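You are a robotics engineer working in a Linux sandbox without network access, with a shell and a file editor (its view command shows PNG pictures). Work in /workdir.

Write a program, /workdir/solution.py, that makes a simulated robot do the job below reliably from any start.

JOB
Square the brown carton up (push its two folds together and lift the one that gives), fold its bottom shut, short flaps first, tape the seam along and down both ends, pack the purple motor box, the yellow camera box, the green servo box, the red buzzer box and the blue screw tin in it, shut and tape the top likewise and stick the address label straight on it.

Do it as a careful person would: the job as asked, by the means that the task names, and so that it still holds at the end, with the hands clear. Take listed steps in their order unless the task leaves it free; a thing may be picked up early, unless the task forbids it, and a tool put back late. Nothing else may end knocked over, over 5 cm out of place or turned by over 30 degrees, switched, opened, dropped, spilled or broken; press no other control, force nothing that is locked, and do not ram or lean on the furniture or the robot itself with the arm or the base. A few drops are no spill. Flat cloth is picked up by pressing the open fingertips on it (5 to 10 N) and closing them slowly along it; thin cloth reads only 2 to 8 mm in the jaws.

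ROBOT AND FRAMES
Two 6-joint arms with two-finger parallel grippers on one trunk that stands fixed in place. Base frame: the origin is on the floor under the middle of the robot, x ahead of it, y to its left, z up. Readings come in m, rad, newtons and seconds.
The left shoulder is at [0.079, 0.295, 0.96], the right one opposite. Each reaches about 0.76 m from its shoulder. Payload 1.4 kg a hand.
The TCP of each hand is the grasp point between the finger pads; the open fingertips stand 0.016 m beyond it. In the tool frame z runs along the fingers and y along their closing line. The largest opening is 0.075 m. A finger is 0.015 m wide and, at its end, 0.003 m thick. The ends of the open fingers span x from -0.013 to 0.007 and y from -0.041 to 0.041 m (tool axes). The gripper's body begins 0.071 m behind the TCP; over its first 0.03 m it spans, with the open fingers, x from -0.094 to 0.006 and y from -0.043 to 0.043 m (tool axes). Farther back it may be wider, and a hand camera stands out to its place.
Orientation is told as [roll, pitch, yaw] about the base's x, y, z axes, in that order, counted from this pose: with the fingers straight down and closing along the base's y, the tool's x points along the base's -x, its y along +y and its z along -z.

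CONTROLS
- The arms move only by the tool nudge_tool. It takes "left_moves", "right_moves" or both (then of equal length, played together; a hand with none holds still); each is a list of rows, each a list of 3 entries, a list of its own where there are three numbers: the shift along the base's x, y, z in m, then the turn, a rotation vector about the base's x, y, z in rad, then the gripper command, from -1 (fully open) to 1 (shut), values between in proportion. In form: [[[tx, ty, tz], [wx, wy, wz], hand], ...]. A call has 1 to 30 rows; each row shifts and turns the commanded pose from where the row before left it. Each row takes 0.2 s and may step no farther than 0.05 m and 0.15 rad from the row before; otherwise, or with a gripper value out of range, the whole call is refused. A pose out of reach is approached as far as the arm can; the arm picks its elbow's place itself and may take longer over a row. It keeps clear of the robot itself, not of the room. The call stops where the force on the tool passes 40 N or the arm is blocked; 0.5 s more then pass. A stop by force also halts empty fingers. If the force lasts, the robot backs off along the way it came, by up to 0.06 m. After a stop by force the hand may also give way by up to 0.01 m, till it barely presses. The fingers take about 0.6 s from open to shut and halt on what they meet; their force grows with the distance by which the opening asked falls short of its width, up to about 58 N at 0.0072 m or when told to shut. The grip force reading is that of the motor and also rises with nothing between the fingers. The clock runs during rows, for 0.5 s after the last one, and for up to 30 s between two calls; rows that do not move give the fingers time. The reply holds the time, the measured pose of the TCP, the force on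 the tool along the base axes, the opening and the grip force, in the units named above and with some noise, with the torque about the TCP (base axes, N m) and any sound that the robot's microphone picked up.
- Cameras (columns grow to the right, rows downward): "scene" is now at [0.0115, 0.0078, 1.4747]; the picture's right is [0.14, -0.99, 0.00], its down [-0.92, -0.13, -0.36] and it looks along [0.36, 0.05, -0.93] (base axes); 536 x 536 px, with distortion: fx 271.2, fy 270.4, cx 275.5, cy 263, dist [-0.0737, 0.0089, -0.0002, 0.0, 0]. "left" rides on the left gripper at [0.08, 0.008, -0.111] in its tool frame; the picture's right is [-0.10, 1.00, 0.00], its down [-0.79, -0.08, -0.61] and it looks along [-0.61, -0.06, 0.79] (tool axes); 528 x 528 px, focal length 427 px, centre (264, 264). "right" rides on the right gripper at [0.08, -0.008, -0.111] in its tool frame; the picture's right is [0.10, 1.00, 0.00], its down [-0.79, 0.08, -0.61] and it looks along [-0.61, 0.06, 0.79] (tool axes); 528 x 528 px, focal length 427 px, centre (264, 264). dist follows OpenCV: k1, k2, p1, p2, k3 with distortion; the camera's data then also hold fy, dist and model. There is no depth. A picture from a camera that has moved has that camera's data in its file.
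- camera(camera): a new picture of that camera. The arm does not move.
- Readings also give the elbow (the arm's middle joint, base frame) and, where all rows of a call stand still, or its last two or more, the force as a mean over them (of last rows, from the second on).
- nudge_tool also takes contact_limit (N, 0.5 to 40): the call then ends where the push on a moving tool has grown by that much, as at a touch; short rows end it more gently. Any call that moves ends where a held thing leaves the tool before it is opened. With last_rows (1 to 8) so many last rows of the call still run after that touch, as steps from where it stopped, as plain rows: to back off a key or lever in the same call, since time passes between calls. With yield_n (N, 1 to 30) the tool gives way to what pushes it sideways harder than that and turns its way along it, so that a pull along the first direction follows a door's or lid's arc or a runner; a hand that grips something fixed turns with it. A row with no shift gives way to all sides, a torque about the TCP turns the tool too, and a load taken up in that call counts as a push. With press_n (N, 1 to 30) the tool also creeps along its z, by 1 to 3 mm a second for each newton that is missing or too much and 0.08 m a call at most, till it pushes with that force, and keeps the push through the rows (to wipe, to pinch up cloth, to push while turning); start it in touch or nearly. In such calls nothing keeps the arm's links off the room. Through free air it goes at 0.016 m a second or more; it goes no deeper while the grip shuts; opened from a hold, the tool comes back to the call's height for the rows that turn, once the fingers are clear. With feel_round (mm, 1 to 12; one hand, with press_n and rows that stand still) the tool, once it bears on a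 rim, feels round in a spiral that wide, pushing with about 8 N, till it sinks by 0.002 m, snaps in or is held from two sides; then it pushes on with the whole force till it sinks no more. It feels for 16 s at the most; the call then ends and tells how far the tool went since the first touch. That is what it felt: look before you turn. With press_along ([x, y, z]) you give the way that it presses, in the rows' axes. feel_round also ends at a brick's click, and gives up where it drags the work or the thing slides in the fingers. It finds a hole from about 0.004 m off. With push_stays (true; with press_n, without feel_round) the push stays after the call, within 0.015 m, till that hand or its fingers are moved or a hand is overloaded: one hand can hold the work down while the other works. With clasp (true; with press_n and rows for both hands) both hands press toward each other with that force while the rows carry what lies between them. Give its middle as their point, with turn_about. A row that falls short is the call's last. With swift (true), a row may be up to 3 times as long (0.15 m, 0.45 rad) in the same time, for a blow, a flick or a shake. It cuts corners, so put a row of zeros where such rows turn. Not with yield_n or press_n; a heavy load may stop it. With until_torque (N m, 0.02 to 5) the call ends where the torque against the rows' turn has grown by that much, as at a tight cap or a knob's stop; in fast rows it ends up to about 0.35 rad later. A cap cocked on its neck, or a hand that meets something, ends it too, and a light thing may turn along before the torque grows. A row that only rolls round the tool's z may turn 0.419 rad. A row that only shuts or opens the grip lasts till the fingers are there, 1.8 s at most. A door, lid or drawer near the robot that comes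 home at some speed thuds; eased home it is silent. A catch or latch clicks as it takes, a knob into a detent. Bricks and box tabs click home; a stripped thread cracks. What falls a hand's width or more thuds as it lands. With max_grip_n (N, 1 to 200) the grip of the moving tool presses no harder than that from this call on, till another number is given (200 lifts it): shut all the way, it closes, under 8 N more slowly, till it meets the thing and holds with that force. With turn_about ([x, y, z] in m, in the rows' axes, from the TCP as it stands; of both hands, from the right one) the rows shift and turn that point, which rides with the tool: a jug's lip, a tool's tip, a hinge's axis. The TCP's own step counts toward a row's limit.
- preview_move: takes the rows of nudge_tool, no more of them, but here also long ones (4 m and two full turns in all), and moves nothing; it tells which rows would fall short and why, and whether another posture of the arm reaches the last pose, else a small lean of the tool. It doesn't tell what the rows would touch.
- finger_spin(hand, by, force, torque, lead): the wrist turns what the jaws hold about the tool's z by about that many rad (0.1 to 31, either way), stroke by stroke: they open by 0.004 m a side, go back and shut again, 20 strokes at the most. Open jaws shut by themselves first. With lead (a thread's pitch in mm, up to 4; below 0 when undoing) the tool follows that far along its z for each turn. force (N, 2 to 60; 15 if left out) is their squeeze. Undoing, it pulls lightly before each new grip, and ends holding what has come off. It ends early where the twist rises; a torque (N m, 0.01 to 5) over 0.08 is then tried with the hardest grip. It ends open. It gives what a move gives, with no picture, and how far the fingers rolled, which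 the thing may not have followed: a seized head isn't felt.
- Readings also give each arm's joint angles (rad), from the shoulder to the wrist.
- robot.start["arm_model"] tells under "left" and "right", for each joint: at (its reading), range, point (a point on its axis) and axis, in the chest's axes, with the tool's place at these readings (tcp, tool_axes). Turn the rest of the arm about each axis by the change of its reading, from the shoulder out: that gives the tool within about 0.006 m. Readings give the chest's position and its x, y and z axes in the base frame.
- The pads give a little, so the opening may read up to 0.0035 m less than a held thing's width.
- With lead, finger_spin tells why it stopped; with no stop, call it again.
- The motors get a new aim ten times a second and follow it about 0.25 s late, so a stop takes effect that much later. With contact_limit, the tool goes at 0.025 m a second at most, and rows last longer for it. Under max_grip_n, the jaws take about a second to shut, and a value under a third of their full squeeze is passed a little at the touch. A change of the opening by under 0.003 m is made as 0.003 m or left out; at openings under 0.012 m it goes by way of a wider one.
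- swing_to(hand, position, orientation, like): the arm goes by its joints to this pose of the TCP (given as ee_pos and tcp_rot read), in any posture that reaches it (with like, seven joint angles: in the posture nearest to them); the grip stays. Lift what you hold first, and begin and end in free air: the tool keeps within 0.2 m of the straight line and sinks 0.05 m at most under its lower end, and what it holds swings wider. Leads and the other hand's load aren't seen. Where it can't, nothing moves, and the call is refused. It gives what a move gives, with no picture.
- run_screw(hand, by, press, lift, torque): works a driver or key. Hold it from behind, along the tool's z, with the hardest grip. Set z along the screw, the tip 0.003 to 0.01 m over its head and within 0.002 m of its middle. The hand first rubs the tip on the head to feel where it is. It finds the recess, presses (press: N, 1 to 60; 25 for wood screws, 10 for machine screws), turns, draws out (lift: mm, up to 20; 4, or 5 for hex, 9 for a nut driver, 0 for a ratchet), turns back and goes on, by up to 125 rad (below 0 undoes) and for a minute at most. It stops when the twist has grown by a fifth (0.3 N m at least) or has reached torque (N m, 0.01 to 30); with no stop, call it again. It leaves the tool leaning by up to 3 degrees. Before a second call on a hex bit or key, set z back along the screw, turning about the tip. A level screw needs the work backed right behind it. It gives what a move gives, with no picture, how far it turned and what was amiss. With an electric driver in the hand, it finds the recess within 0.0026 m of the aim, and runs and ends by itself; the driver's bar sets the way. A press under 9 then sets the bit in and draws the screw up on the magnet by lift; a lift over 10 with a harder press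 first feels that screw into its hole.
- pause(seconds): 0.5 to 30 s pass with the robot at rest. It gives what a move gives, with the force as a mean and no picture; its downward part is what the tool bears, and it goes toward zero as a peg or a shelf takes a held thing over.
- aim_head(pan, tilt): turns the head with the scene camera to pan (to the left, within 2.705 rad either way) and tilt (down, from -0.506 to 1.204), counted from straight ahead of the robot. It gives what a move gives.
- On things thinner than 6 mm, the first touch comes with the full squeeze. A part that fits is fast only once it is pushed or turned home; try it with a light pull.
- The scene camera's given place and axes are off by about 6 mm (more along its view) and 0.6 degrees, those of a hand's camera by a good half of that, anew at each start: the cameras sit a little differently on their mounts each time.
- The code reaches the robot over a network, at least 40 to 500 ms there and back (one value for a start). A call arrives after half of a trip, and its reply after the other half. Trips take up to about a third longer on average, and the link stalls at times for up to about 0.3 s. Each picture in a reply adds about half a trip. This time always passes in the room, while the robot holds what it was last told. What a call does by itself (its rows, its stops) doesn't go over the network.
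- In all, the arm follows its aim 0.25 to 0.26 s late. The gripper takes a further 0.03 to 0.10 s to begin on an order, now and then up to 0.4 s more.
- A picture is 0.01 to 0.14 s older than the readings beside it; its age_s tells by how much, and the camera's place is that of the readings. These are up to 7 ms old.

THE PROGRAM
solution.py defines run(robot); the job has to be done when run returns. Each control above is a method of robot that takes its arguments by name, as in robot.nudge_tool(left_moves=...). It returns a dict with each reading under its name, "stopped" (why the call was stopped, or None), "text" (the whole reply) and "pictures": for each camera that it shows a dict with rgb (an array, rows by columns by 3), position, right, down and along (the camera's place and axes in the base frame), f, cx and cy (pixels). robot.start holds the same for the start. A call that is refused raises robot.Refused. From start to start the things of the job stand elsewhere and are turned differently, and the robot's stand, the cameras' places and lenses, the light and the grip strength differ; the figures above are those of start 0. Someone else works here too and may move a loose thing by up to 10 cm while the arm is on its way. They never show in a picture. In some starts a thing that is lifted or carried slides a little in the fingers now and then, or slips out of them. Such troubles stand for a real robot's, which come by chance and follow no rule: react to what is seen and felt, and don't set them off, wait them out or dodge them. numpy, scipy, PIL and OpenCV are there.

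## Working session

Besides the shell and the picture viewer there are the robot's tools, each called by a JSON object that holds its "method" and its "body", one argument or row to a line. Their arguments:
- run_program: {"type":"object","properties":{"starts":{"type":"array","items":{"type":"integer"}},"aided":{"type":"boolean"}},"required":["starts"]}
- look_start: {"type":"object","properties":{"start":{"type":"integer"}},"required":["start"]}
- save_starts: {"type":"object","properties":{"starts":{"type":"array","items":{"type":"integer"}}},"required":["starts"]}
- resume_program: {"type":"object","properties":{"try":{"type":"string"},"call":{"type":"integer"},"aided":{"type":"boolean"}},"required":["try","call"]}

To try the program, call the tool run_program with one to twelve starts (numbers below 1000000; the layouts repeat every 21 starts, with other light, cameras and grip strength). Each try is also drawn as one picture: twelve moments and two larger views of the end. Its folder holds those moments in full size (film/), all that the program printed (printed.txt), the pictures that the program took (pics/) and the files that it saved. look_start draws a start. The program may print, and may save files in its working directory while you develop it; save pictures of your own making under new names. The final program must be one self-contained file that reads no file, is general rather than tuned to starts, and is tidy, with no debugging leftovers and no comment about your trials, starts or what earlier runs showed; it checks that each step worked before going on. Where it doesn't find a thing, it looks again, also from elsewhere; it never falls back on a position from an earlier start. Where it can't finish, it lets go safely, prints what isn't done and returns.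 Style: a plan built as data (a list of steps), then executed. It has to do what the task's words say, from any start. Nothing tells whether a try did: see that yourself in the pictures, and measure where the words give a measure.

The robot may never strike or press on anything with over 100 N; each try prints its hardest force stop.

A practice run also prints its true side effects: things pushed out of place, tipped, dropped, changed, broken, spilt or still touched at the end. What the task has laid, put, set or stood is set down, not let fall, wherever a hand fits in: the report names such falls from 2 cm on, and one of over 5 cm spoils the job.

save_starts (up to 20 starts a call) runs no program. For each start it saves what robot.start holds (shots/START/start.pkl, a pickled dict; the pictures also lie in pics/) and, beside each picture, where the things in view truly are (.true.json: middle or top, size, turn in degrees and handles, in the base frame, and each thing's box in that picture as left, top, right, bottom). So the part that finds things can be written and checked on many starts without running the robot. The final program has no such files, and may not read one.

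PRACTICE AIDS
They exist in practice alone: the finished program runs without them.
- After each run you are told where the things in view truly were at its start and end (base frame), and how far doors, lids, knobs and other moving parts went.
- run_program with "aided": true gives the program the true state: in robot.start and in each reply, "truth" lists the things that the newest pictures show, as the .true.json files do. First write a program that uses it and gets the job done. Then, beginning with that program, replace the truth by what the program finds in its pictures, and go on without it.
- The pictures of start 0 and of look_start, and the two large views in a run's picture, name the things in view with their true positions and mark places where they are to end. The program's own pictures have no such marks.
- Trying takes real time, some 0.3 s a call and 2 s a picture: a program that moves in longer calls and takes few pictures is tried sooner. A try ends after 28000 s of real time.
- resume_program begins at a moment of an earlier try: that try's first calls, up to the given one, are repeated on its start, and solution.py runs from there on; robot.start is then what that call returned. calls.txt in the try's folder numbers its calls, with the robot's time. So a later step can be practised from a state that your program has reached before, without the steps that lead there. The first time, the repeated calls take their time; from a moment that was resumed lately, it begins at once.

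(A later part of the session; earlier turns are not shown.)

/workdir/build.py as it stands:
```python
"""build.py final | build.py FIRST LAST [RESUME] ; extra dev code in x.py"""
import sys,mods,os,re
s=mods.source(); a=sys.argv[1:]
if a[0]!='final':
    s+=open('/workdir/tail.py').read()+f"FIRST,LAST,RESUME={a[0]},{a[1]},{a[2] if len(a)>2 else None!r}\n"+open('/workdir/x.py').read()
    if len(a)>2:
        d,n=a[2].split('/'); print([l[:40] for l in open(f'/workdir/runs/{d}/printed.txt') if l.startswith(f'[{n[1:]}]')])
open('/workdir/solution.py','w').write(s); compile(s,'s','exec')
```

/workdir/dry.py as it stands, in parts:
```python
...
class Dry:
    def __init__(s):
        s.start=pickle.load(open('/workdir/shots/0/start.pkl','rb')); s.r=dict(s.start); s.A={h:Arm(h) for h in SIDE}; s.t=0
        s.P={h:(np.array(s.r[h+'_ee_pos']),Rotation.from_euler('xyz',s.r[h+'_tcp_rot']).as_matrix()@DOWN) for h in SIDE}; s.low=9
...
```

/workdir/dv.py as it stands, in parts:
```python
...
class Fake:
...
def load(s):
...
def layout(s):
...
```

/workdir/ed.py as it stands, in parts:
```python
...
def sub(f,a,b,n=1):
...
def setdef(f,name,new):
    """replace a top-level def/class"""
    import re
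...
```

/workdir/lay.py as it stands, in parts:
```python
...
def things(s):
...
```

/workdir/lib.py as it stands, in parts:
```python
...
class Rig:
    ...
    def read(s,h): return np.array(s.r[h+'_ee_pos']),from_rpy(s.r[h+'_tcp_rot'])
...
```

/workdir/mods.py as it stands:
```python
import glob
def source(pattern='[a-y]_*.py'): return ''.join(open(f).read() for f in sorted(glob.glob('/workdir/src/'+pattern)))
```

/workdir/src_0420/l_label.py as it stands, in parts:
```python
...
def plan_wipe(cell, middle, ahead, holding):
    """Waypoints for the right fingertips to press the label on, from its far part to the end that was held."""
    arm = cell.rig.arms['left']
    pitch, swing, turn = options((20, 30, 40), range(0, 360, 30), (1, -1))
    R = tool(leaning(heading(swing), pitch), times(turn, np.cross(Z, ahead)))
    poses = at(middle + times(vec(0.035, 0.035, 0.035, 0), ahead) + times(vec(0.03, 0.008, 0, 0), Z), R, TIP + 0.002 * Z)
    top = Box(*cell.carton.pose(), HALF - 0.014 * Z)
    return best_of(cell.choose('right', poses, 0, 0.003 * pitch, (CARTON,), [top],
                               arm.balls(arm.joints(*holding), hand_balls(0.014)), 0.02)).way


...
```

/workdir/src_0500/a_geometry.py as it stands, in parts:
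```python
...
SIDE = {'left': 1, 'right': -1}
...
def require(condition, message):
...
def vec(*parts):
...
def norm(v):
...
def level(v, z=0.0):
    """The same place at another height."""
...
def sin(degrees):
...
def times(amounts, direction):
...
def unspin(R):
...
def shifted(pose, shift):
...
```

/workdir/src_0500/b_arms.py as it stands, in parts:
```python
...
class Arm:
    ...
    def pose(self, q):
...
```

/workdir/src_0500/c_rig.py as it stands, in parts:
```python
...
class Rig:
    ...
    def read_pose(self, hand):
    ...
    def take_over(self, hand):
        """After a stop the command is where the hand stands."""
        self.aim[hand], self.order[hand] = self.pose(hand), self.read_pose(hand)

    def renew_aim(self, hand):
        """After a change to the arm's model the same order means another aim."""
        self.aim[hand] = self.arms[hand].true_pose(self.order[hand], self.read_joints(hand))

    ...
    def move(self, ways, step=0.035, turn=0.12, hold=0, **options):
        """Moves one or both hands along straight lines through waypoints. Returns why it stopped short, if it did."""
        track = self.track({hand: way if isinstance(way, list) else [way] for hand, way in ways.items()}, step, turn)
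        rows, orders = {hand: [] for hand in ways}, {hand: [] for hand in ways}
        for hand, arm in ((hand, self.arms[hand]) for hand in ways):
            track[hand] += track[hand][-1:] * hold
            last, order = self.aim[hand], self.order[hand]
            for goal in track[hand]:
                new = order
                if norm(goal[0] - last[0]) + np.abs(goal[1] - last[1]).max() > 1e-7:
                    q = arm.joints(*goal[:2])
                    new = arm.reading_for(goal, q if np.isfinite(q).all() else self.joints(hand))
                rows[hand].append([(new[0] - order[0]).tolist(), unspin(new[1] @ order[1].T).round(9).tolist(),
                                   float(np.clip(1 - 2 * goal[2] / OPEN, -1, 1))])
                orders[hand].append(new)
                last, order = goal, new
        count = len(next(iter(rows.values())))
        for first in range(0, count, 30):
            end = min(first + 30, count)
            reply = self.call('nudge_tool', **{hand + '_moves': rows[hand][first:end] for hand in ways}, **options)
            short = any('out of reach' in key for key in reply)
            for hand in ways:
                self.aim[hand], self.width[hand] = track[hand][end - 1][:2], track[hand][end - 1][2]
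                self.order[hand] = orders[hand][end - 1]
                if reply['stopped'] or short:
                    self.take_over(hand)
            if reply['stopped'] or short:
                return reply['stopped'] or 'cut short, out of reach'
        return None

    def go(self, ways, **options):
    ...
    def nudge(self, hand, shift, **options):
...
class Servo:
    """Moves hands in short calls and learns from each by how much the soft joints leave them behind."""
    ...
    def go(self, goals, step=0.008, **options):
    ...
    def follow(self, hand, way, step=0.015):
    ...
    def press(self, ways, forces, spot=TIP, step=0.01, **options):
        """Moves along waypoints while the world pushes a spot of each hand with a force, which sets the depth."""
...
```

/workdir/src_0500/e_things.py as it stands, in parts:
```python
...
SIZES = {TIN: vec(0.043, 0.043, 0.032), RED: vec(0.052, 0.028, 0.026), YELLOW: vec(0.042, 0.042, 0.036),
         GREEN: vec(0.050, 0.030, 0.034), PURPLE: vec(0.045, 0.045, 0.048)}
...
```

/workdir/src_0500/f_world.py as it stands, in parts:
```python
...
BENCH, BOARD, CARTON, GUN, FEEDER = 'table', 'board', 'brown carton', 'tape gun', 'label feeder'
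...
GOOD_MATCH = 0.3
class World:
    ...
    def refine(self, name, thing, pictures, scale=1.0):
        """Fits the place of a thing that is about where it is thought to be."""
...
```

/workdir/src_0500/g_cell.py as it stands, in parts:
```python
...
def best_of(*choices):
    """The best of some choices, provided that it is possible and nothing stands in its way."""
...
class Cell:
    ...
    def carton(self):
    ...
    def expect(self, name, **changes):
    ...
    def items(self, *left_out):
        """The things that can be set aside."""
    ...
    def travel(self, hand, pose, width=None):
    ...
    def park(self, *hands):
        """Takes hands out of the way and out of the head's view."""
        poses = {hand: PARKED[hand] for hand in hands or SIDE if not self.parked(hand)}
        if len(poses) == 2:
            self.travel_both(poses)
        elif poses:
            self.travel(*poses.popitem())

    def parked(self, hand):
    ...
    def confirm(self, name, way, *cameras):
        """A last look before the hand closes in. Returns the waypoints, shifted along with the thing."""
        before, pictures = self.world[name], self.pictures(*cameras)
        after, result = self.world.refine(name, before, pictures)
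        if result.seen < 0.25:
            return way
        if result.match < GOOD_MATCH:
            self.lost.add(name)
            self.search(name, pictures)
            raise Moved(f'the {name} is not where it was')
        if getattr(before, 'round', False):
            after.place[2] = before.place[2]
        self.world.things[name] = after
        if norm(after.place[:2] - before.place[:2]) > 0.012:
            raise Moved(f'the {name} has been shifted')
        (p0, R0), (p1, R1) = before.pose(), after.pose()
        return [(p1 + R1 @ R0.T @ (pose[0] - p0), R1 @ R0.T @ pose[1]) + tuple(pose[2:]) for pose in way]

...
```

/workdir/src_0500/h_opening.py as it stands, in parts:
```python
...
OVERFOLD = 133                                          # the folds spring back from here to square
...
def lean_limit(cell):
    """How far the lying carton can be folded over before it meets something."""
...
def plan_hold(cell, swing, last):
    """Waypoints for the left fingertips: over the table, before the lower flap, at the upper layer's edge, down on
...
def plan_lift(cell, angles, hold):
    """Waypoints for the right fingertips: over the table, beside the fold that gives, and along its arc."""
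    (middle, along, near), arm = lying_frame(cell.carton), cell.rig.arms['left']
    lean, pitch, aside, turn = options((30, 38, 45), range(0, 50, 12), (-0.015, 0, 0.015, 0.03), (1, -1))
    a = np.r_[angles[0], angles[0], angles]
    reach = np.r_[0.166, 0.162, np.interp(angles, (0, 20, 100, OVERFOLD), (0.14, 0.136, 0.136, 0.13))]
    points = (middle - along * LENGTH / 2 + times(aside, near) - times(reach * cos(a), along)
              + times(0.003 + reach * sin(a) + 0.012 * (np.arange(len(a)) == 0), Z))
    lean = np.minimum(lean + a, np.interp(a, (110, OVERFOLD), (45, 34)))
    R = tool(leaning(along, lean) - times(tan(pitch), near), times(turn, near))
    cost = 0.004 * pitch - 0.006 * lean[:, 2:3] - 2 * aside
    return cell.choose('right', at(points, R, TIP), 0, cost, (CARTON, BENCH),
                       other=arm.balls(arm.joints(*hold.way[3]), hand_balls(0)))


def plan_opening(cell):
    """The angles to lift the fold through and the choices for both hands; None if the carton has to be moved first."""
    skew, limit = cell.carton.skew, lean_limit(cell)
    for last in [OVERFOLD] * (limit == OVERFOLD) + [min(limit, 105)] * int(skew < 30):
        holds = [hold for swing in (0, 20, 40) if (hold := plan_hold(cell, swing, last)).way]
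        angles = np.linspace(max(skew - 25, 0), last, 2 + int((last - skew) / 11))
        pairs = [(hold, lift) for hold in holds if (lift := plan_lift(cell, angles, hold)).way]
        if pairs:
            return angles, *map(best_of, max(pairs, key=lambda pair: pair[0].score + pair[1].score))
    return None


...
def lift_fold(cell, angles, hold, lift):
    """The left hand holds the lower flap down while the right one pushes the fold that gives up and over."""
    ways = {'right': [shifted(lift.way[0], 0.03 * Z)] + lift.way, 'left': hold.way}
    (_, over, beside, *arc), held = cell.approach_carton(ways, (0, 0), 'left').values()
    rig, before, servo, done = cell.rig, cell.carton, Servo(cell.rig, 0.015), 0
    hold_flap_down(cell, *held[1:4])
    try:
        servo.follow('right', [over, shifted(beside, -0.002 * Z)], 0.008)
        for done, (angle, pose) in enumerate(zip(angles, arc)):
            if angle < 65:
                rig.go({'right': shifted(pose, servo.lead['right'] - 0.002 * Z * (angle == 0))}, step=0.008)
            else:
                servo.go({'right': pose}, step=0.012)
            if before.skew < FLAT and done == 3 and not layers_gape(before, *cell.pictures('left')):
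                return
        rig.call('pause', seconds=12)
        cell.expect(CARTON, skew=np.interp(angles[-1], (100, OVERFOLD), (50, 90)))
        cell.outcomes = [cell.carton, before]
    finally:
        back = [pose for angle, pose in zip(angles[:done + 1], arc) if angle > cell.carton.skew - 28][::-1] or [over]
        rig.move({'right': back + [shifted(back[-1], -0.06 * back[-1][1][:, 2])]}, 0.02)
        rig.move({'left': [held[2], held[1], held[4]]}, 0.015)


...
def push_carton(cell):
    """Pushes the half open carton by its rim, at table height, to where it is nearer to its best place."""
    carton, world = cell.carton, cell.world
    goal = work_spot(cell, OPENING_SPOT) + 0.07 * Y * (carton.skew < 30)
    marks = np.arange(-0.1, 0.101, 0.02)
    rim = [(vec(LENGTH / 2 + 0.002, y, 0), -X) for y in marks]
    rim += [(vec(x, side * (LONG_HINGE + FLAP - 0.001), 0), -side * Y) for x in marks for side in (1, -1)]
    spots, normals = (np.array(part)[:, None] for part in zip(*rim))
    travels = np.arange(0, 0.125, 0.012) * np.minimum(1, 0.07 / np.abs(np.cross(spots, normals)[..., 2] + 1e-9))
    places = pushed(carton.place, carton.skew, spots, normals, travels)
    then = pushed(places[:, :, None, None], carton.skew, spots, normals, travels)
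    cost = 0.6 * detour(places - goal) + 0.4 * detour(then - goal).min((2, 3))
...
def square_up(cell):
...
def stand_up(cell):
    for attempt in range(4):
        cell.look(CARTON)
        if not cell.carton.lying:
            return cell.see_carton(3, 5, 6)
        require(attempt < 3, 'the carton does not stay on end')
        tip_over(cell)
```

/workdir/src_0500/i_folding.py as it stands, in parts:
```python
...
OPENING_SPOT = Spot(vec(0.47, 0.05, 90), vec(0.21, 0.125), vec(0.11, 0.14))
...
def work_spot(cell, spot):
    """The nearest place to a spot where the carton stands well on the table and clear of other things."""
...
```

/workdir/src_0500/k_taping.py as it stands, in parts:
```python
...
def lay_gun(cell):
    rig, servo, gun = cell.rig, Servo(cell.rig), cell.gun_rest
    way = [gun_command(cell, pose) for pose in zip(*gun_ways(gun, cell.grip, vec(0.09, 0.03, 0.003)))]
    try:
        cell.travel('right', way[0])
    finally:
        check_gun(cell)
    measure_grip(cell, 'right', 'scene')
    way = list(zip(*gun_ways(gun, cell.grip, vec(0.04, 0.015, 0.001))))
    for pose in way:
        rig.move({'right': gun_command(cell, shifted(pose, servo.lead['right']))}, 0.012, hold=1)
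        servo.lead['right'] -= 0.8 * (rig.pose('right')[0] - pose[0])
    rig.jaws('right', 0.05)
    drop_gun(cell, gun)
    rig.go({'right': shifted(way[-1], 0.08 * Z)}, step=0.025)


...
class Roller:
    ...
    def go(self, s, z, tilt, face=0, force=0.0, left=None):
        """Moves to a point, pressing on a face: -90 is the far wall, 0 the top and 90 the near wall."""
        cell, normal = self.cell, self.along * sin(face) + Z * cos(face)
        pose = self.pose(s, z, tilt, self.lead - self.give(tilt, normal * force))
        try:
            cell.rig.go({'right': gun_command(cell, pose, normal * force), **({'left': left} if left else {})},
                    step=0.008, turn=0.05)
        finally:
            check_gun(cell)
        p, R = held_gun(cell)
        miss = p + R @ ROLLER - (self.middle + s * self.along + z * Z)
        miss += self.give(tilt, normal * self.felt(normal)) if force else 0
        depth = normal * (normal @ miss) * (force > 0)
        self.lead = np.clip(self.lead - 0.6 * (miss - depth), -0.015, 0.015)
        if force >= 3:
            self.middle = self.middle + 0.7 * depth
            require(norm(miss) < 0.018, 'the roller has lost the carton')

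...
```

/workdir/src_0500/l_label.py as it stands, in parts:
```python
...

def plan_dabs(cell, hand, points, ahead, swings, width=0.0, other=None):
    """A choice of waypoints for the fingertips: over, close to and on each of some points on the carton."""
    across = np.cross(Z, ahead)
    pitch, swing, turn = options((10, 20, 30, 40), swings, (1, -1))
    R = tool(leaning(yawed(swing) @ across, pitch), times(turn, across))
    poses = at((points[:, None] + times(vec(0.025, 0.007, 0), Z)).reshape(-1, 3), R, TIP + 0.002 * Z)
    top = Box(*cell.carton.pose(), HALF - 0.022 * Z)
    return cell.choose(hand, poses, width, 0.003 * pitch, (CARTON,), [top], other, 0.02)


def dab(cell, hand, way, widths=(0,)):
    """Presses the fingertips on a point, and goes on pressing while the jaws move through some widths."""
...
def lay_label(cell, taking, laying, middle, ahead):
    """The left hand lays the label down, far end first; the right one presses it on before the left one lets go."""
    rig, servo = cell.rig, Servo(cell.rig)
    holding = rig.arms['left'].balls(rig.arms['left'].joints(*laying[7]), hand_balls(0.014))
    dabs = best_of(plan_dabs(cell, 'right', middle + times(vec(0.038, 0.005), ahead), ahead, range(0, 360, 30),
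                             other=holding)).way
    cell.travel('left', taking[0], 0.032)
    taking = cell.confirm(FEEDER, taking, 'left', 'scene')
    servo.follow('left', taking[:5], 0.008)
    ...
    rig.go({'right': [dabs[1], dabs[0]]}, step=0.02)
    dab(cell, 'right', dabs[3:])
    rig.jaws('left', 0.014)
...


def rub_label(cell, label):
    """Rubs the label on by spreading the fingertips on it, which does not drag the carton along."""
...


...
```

View /workdir/v/a.png

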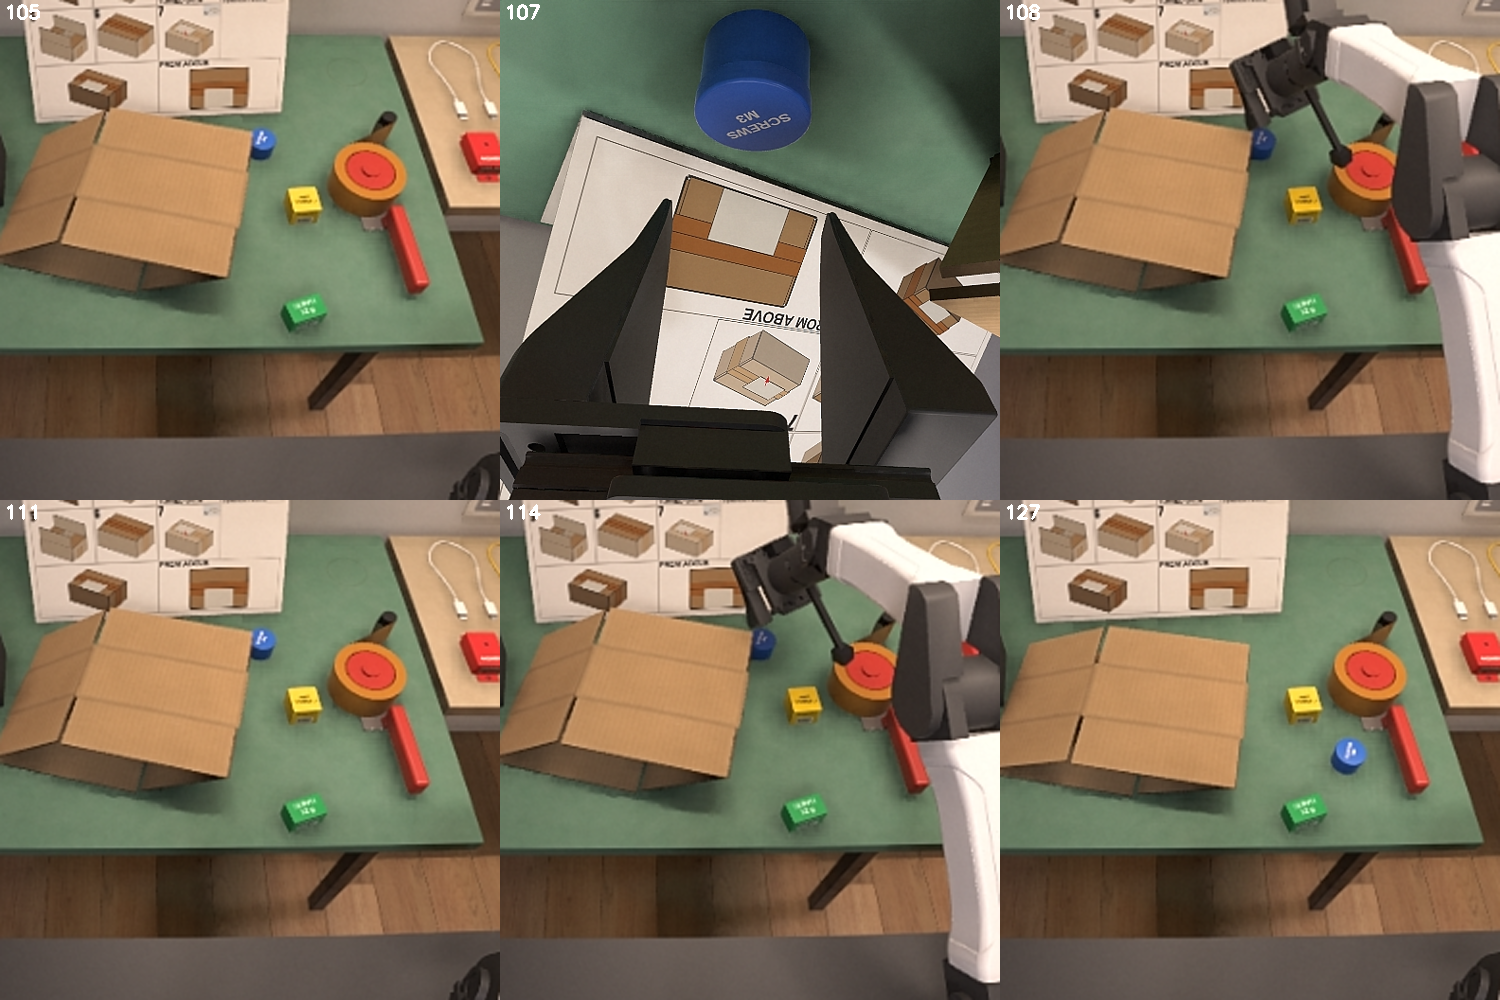

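```bash
cd /workdir; cat ed.py; python - <<'E'
from ed import *
sub('c','''                self.order[hand] = orders[hand][end - 1]
                if reply['stopped'] or short:
                    self.take_over(hand)
            if reply['stopped'] or short:
                return''','''                self.order[hand] = orders[hand][end - 1]
            if reply['stopped'] or short:
                for hand in SIDE if reply['stopped'] else ways:
                    self.take_over(hand)
                return''')
sub('c','''        """After a stop the command is where the hand stands."""''','''        """After a stop the command of either hand is where that hand stands."""''')
sub('c','''    def renew_aim(self, hand):''','''    def off_course(self, hand):
        """Whether a free, empty hand rests farther from its order than the joints' friction accounts for."""
        (p, R), (p0, R0) = self.read_pose(hand), self.order[hand]
        return norm(p - p0) > 0.01 or norm(unspin(R @ R0.T)) > 0.05

    def renew_aim(self, hand):''')
sub('g','''            self.travel(*poses.popitem())
''','''            self.travel(*next(iter(poses.items())))
        for hand in poses:
            if not len(self.load[hand]) and self.rig.off_course(hand):
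                self.rig.take_over(hand)
''')
sub('g','''        if result.match < GOOD_MATCH:
            self.lost.add(name)''','''        if result.match < GOOD_MATCH:
            singly = [self.world.refine(name, before, [picture]) for picture in pictures]
            after, result = max(singly, key=lambda pair: pair[1].match * (pair[1].seen > 0.25))
        if result.match < GOOD_MATCH:
            self.lost.add(name)''')
sub('h','''              + times(0.003 + reach * sin(a) + 0.012 * (np.arange(len(a)) == 0), Z))''',
'''              + times(0.001 + 0.008 * sin(pitch) + reach * sin(a) + 0.014 * (np.arange(len(a)) == 0), Z))''')
sub('h','''        servo.follow('right', [over, shifted(beside, -0.002 * Z)], 0.008)
''','''        servo.follow('right', [over, beside], 0.008)
        servo.lead['right'] += Z * max(rig.reply['right_ft_force'][2] - 5, 0) / 2000
''')
sub('h','''servo.lead['right'] - 0.002 * Z * (angle == 0))''','''servo.lead['right'])''')
sub('h','''    for last in [OVERFOLD] * (limit == OVERFOLD) + [min(limit, 105)] * int(skew < 30):
        holds = [hold for swing in (0, 20, 40) if (hold := plan_hold(cell, swing, last)).way]
        angles = np.linspace(max(skew - 25, 0), last, 2 + int((last - skew) / 11))
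        pairs = [(hold, lift) for hold in holds if (lift := plan_lift(cell, angles, hold)).way]
        if pairs:
            return angles, *map(best_of, max(pairs, key=lambda pair: pair[0].score + pair[1].score))
''','''    for last in [OVERFOLD] * (limit == OVERFOLD) + [min(limit, 105)] * int(skew < 30):
        holds = [hold for swing in (0, 20, 40) if (hold := plan_hold(cell, swing, last)).way]
        for first in sorted({max(skew - below, 0) for below in (20, 11)}):
            angles = np.linspace(first, last, 2 + int((last - skew) / 11))
            pairs = [(hold, lift) for hold in holds if (lift := plan_lift(cell, angles, hold)).way]
            if pairs:
                return angles, *map(best_of, max(pairs, key=lambda pair: pair[0].score + pair[1].score))
''')
sub('h','''        require(attempt < 3, 'the carton does not stay on end')
''','''        require(attempt < 3, 'the carton does not stay on end')
        square_up(cell)
''')
setdef('l','dab','''def dab(cell, hand, way):
    """Presses the fingertips on a point."""
    servo = Servo(cell.rig)
    servo.go({hand: way[1]}, step=0.02)
    servo.lead[hand] = level(servo.lead[hand])
    servo.press({hand: way[2:]}, {hand: 8 * Z}, step=0.006, hold=1)
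''')
setdef('l','rub_label','''def press_label(cell, label):
    """Presses the label on, spot by spot, since rubbing would drag the carton along."""
    middle, R = label.pose()
    points = middle + np.c_[np.linspace(0.049, -0.049, 15), np.tile((0, 0.025, -0.025), 5), [-0.001] * 15] @ R.T
    choice = best_of(*(plan_dabs(cell, hand, points, R[:, 0], (0, 180)) for hand in SIDE))
    cell.travel(choice.hand, choice.way[0], 0)
    for i in range(0, len(choice.way), 3):
        dab(cell, choice.hand, choice.way[i:i + 3])
        cell.rig.go({choice.hand: shifted(choice.way[i + 1], 0.003 * Z)}, step=0.02)
    cell.rig.nudge(choice.hand, 0.03 * Z)
''')
sub('l','rub_label(cell, label)','press_label(cell, label)')
sub('l','swings, width=0.0, other=None','swings, other=None')
sub('l','poses, width, 0.003','poses, 0, 0.003')
sub('l','''    dab(cell, 'right', dabs[3:])''','''    dab(cell, 'right', dabs[3:])''')
E
cat > t49.py <<'E'
from dv import *
import dv
A=[int(a) for a in sys.argv[1:]]
for s in A:
    c=Cell(Fake()); c.world=layout(s); c.padding=0
    for n in list(c.world.things):
        if n in SIZES: del c.world.things[n]
    c.expect(CARTON,skew=38); g=work_spot(c,OPENING_SPOT); out=[]
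    for dx in (0.04,0,-0.03):
        row=''
        for dy in np.arange(0.04,-0.051,-0.015):
            c.expect(CARTON,place=g+vec(dx,dy,0))
            p=plan_opening(c)
            row+=('#' if p[0][0]<20 else '+') if p else ('L' if lean_limit(c)<OVERFOLD else '.')
        out.append(row)
    print(s,g,' '.join(out),flush=True)
E
(python t49.py 0 1 2 3 4 5 6 7 8 9 10 > v/a.txt &  python t49.py 11 12 13 14 15 16 17 18 19 20 > v/b.txt; wait); cat v/a.txt v/b.txt
```

```text
import glob
def sub(f,a,b,n=1):
    f=glob.glob('/workdir/src/'+f+'*')[0]; s=open(f).read(); assert s.count(a)==n,(f,a[:60],s.count(a)); open(f,'w').write(s.replace(a,b))
def setdef(f,name,new):
    """replace a top-level def/class"""
    import re
    f=glob.glob('/workdir/src/'+f+'*')[0]; s=open(f).read(); m=re.search(r'^(def|class) '+name+r'\b.*?(?=^\S|\Z)',s,re.S|re.M); assert m,name
    tail=m.group(0)[len(m.group(0).rstrip('\n')):]; open(f,'w').write(s[:m.start()]+new.strip('\n')+tail+s[m.end():])
0 [ 0.47  0.05 90.  ] L####++ L###### L######
1 [ 0.48  0.05 90.  ] ####### ####### #######
2 [ 0.47  0.05 90.  ] #####++ L####++ #####+#
3 [ 0.48  0.03 90.  ] LL##### L###### #######
4 [ 0.48  0.05 90.  ] ######+ ####### #######
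5 [ 0.48  0.05 90.  ] ####### ####### #######
6 [ 0.47  0.05 90.  ] ####### ####### #######
7 [ 0.48  0.05 90.  ] ####### ####### #######
8 [ 0.47 -0.03 90.  ] LL####+ LL##### LL#####
9 [ 0.47  0.05 90.  ] ####### ####### #######
10 [ 0.5  -0.03 90.  ] L#####+ LL##### LL#####
11 [ 0.49 -0.02 90.  ] LL##### L###### #######
12 [ 0.47 -0.01 90.  ] L###++# ####### #######
13 [ 0.47  0.03 90.  ] L##++++ ####### #######
14 [ 0.47  0.05 90.  ] #++++++ #++++++ #+++++#
15 [ 0.47  0.04 90.  ] L###+++ L####++ L######
16 [ 0.47  0.03 90.  ] L###### L###### #######
17 [ 0.49  0.02 90.  ] L#####+ L###### L######
18 [ 0.47  0.01 90.  ] L####++ L###### L######
19 [ 0.48 -0.03 90.  ] LLL###+ LLL###+ LLL##++
20 [ 0.5   0.01 90.  ] L###### L###### L######
```

```bash
cd /workdir; python - <<'E'
from ed import *
sub('h','''work_spot(cell, OPENING_SPOT) + 0.07 * Y * (carton.skew < 30)''','''work_spot(cell, OPENING_SPOT) + Y * (0.07 if carton.skew < 30 else -0.015)''')
sub('k','''**({'left': left} if left else {})},
                    step=0.008, turn=0.05)''','''**({'left': left} if left else {})},
                        step=0.008, turn=0.05)''')
s=open('dry.py').read()
s=s.replace("s.r=dict(s.start);","s.r=dict(s.start); s.r['right_ft_force']=[0,0,0];")
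open('dry.py','w').write(s)
E
(python dry.py 0 2 4 6 8 10 12 14 16 18 20 > v/a.txt 2>&1 &  python dry.py 1 3 5 7 9 11 13 15 17 19 > v/b.txt 2>&1; wait); cat v/a.txt v/b.txt | sort -n | cut -c1-330
```

```text
0 1116s/26s [1] aside blue 0.07, aside green 0.14, aside yellow 0.19, push 0.48,0.04,86 [13] aside red 0.04
1 1067s/19s [1] aside blue 0.15, aside green 0.05, STUCK yellow 0.00, push 0.52,0.05,90
2 1067s/19s [1] aside yellow 0.10, aside yellow 0.30, STUCK blue 0.00, push 0.48,0.04,92
3 1085s/17s [1] aside yellow 0.13, aside green 0.09, aside blue 0.09, push 0.52,0.00,86
4 1019s/16s [1] aside blue 0.03, slide 0.48,0.12,90 [15] aside yellow 0.06
5 1103s/18s [1] aside blue 0.06, aside blue 0.29, STUCK green 0.00, aside yellow 0.05, push 0.54,0.04,93 [6] aside green 0.19
6 1113s/18s [1] aside blue 0.06, aside green 0.26, aside yellow 0.03, push 0.51,0.04,92 [5] aside blue 0.05
7 1112s/19s [1] aside blue 0.26, aside green 0.18, aside yellow 0.18, push 0.52,0.03,85 [5] aside green 0.07 [16] pack:l m0.09
8 1070s/20s [1] aside yellow 0.08, aside blue 0.10, push 0.47,-0.05,90
9 1099s/22s [1] aside blue 0.07, aside green 0.12, aside yellow 0.05, push 0.48,0.09,86
10 1068s/21s [1] aside green 0.11, aside yellow 0.07, push 0.50,-0.04,93
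11 963s/15s [1] plan_opening:r m0.05
12 1108s/21s [1] aside yellow 0.17, aside blue 0.06, aside green 0.08, aside purple 0.08, push 0.50,0.01,99
13 1161s/23s [1] aside blue 0.19, aside green 0.13, aside yellow 0.16, aside purple 0.05, slide 0.45,0.10,90, push 0.45,0.02,90 [5] aside yellow 0.05
14 1102s/22s [1] aside blue 0.09, aside yellow 0.08, aside purple 0.17, push 0.52,0.08,91 [10] aside green 0.17
15 1071s/22s [1] aside yellow 0.08, aside green 0.29, push 0.45,0.03,91
16 987s/20s [1] aside blue 0.15
17 1075s/22s [1] aside yellow 0.07, aside blue 0.09, push 0.50,0.00,88
18 1071s/21s [1] aside yellow 0.08, aside blue 0.07, STUCK green 0.00, push 0.46,0.00,90
19 1085s/22s [1] aside blue 0.10, aside yellow 0.12, slide 0.48,-0.00,90, push 0.48,-0.05,90
20 1094s/21s [1] aside yellow 0.06, aside blue 0.18, STUCK green 0.00, push 0.52,0.00,90 [13] aside red 0.05
```

```bash
cd /workdir; cp x0.py x.py; python build.py 0 23; rm -rf src_0525; cp -r src src_0525; cat x0.py
```

```text
def _wrap_see(name):
    f=getattr(Cell,name)
    def g(s,*a,**k):
        DEPTH[0]+=1
        try: r=f(s,*a,**k)
        finally: DEPTH[0]-=1
        if not DEPTH[0]: n=s.rig.robot.n; print('   see',n,tell(s)); save(s,f'c{n}')
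        return r
    setattr(Cell,name,g)
DEPTH=[0]; _wrap_see('see_carton'); _wrap_see('see_flap_pair')
```

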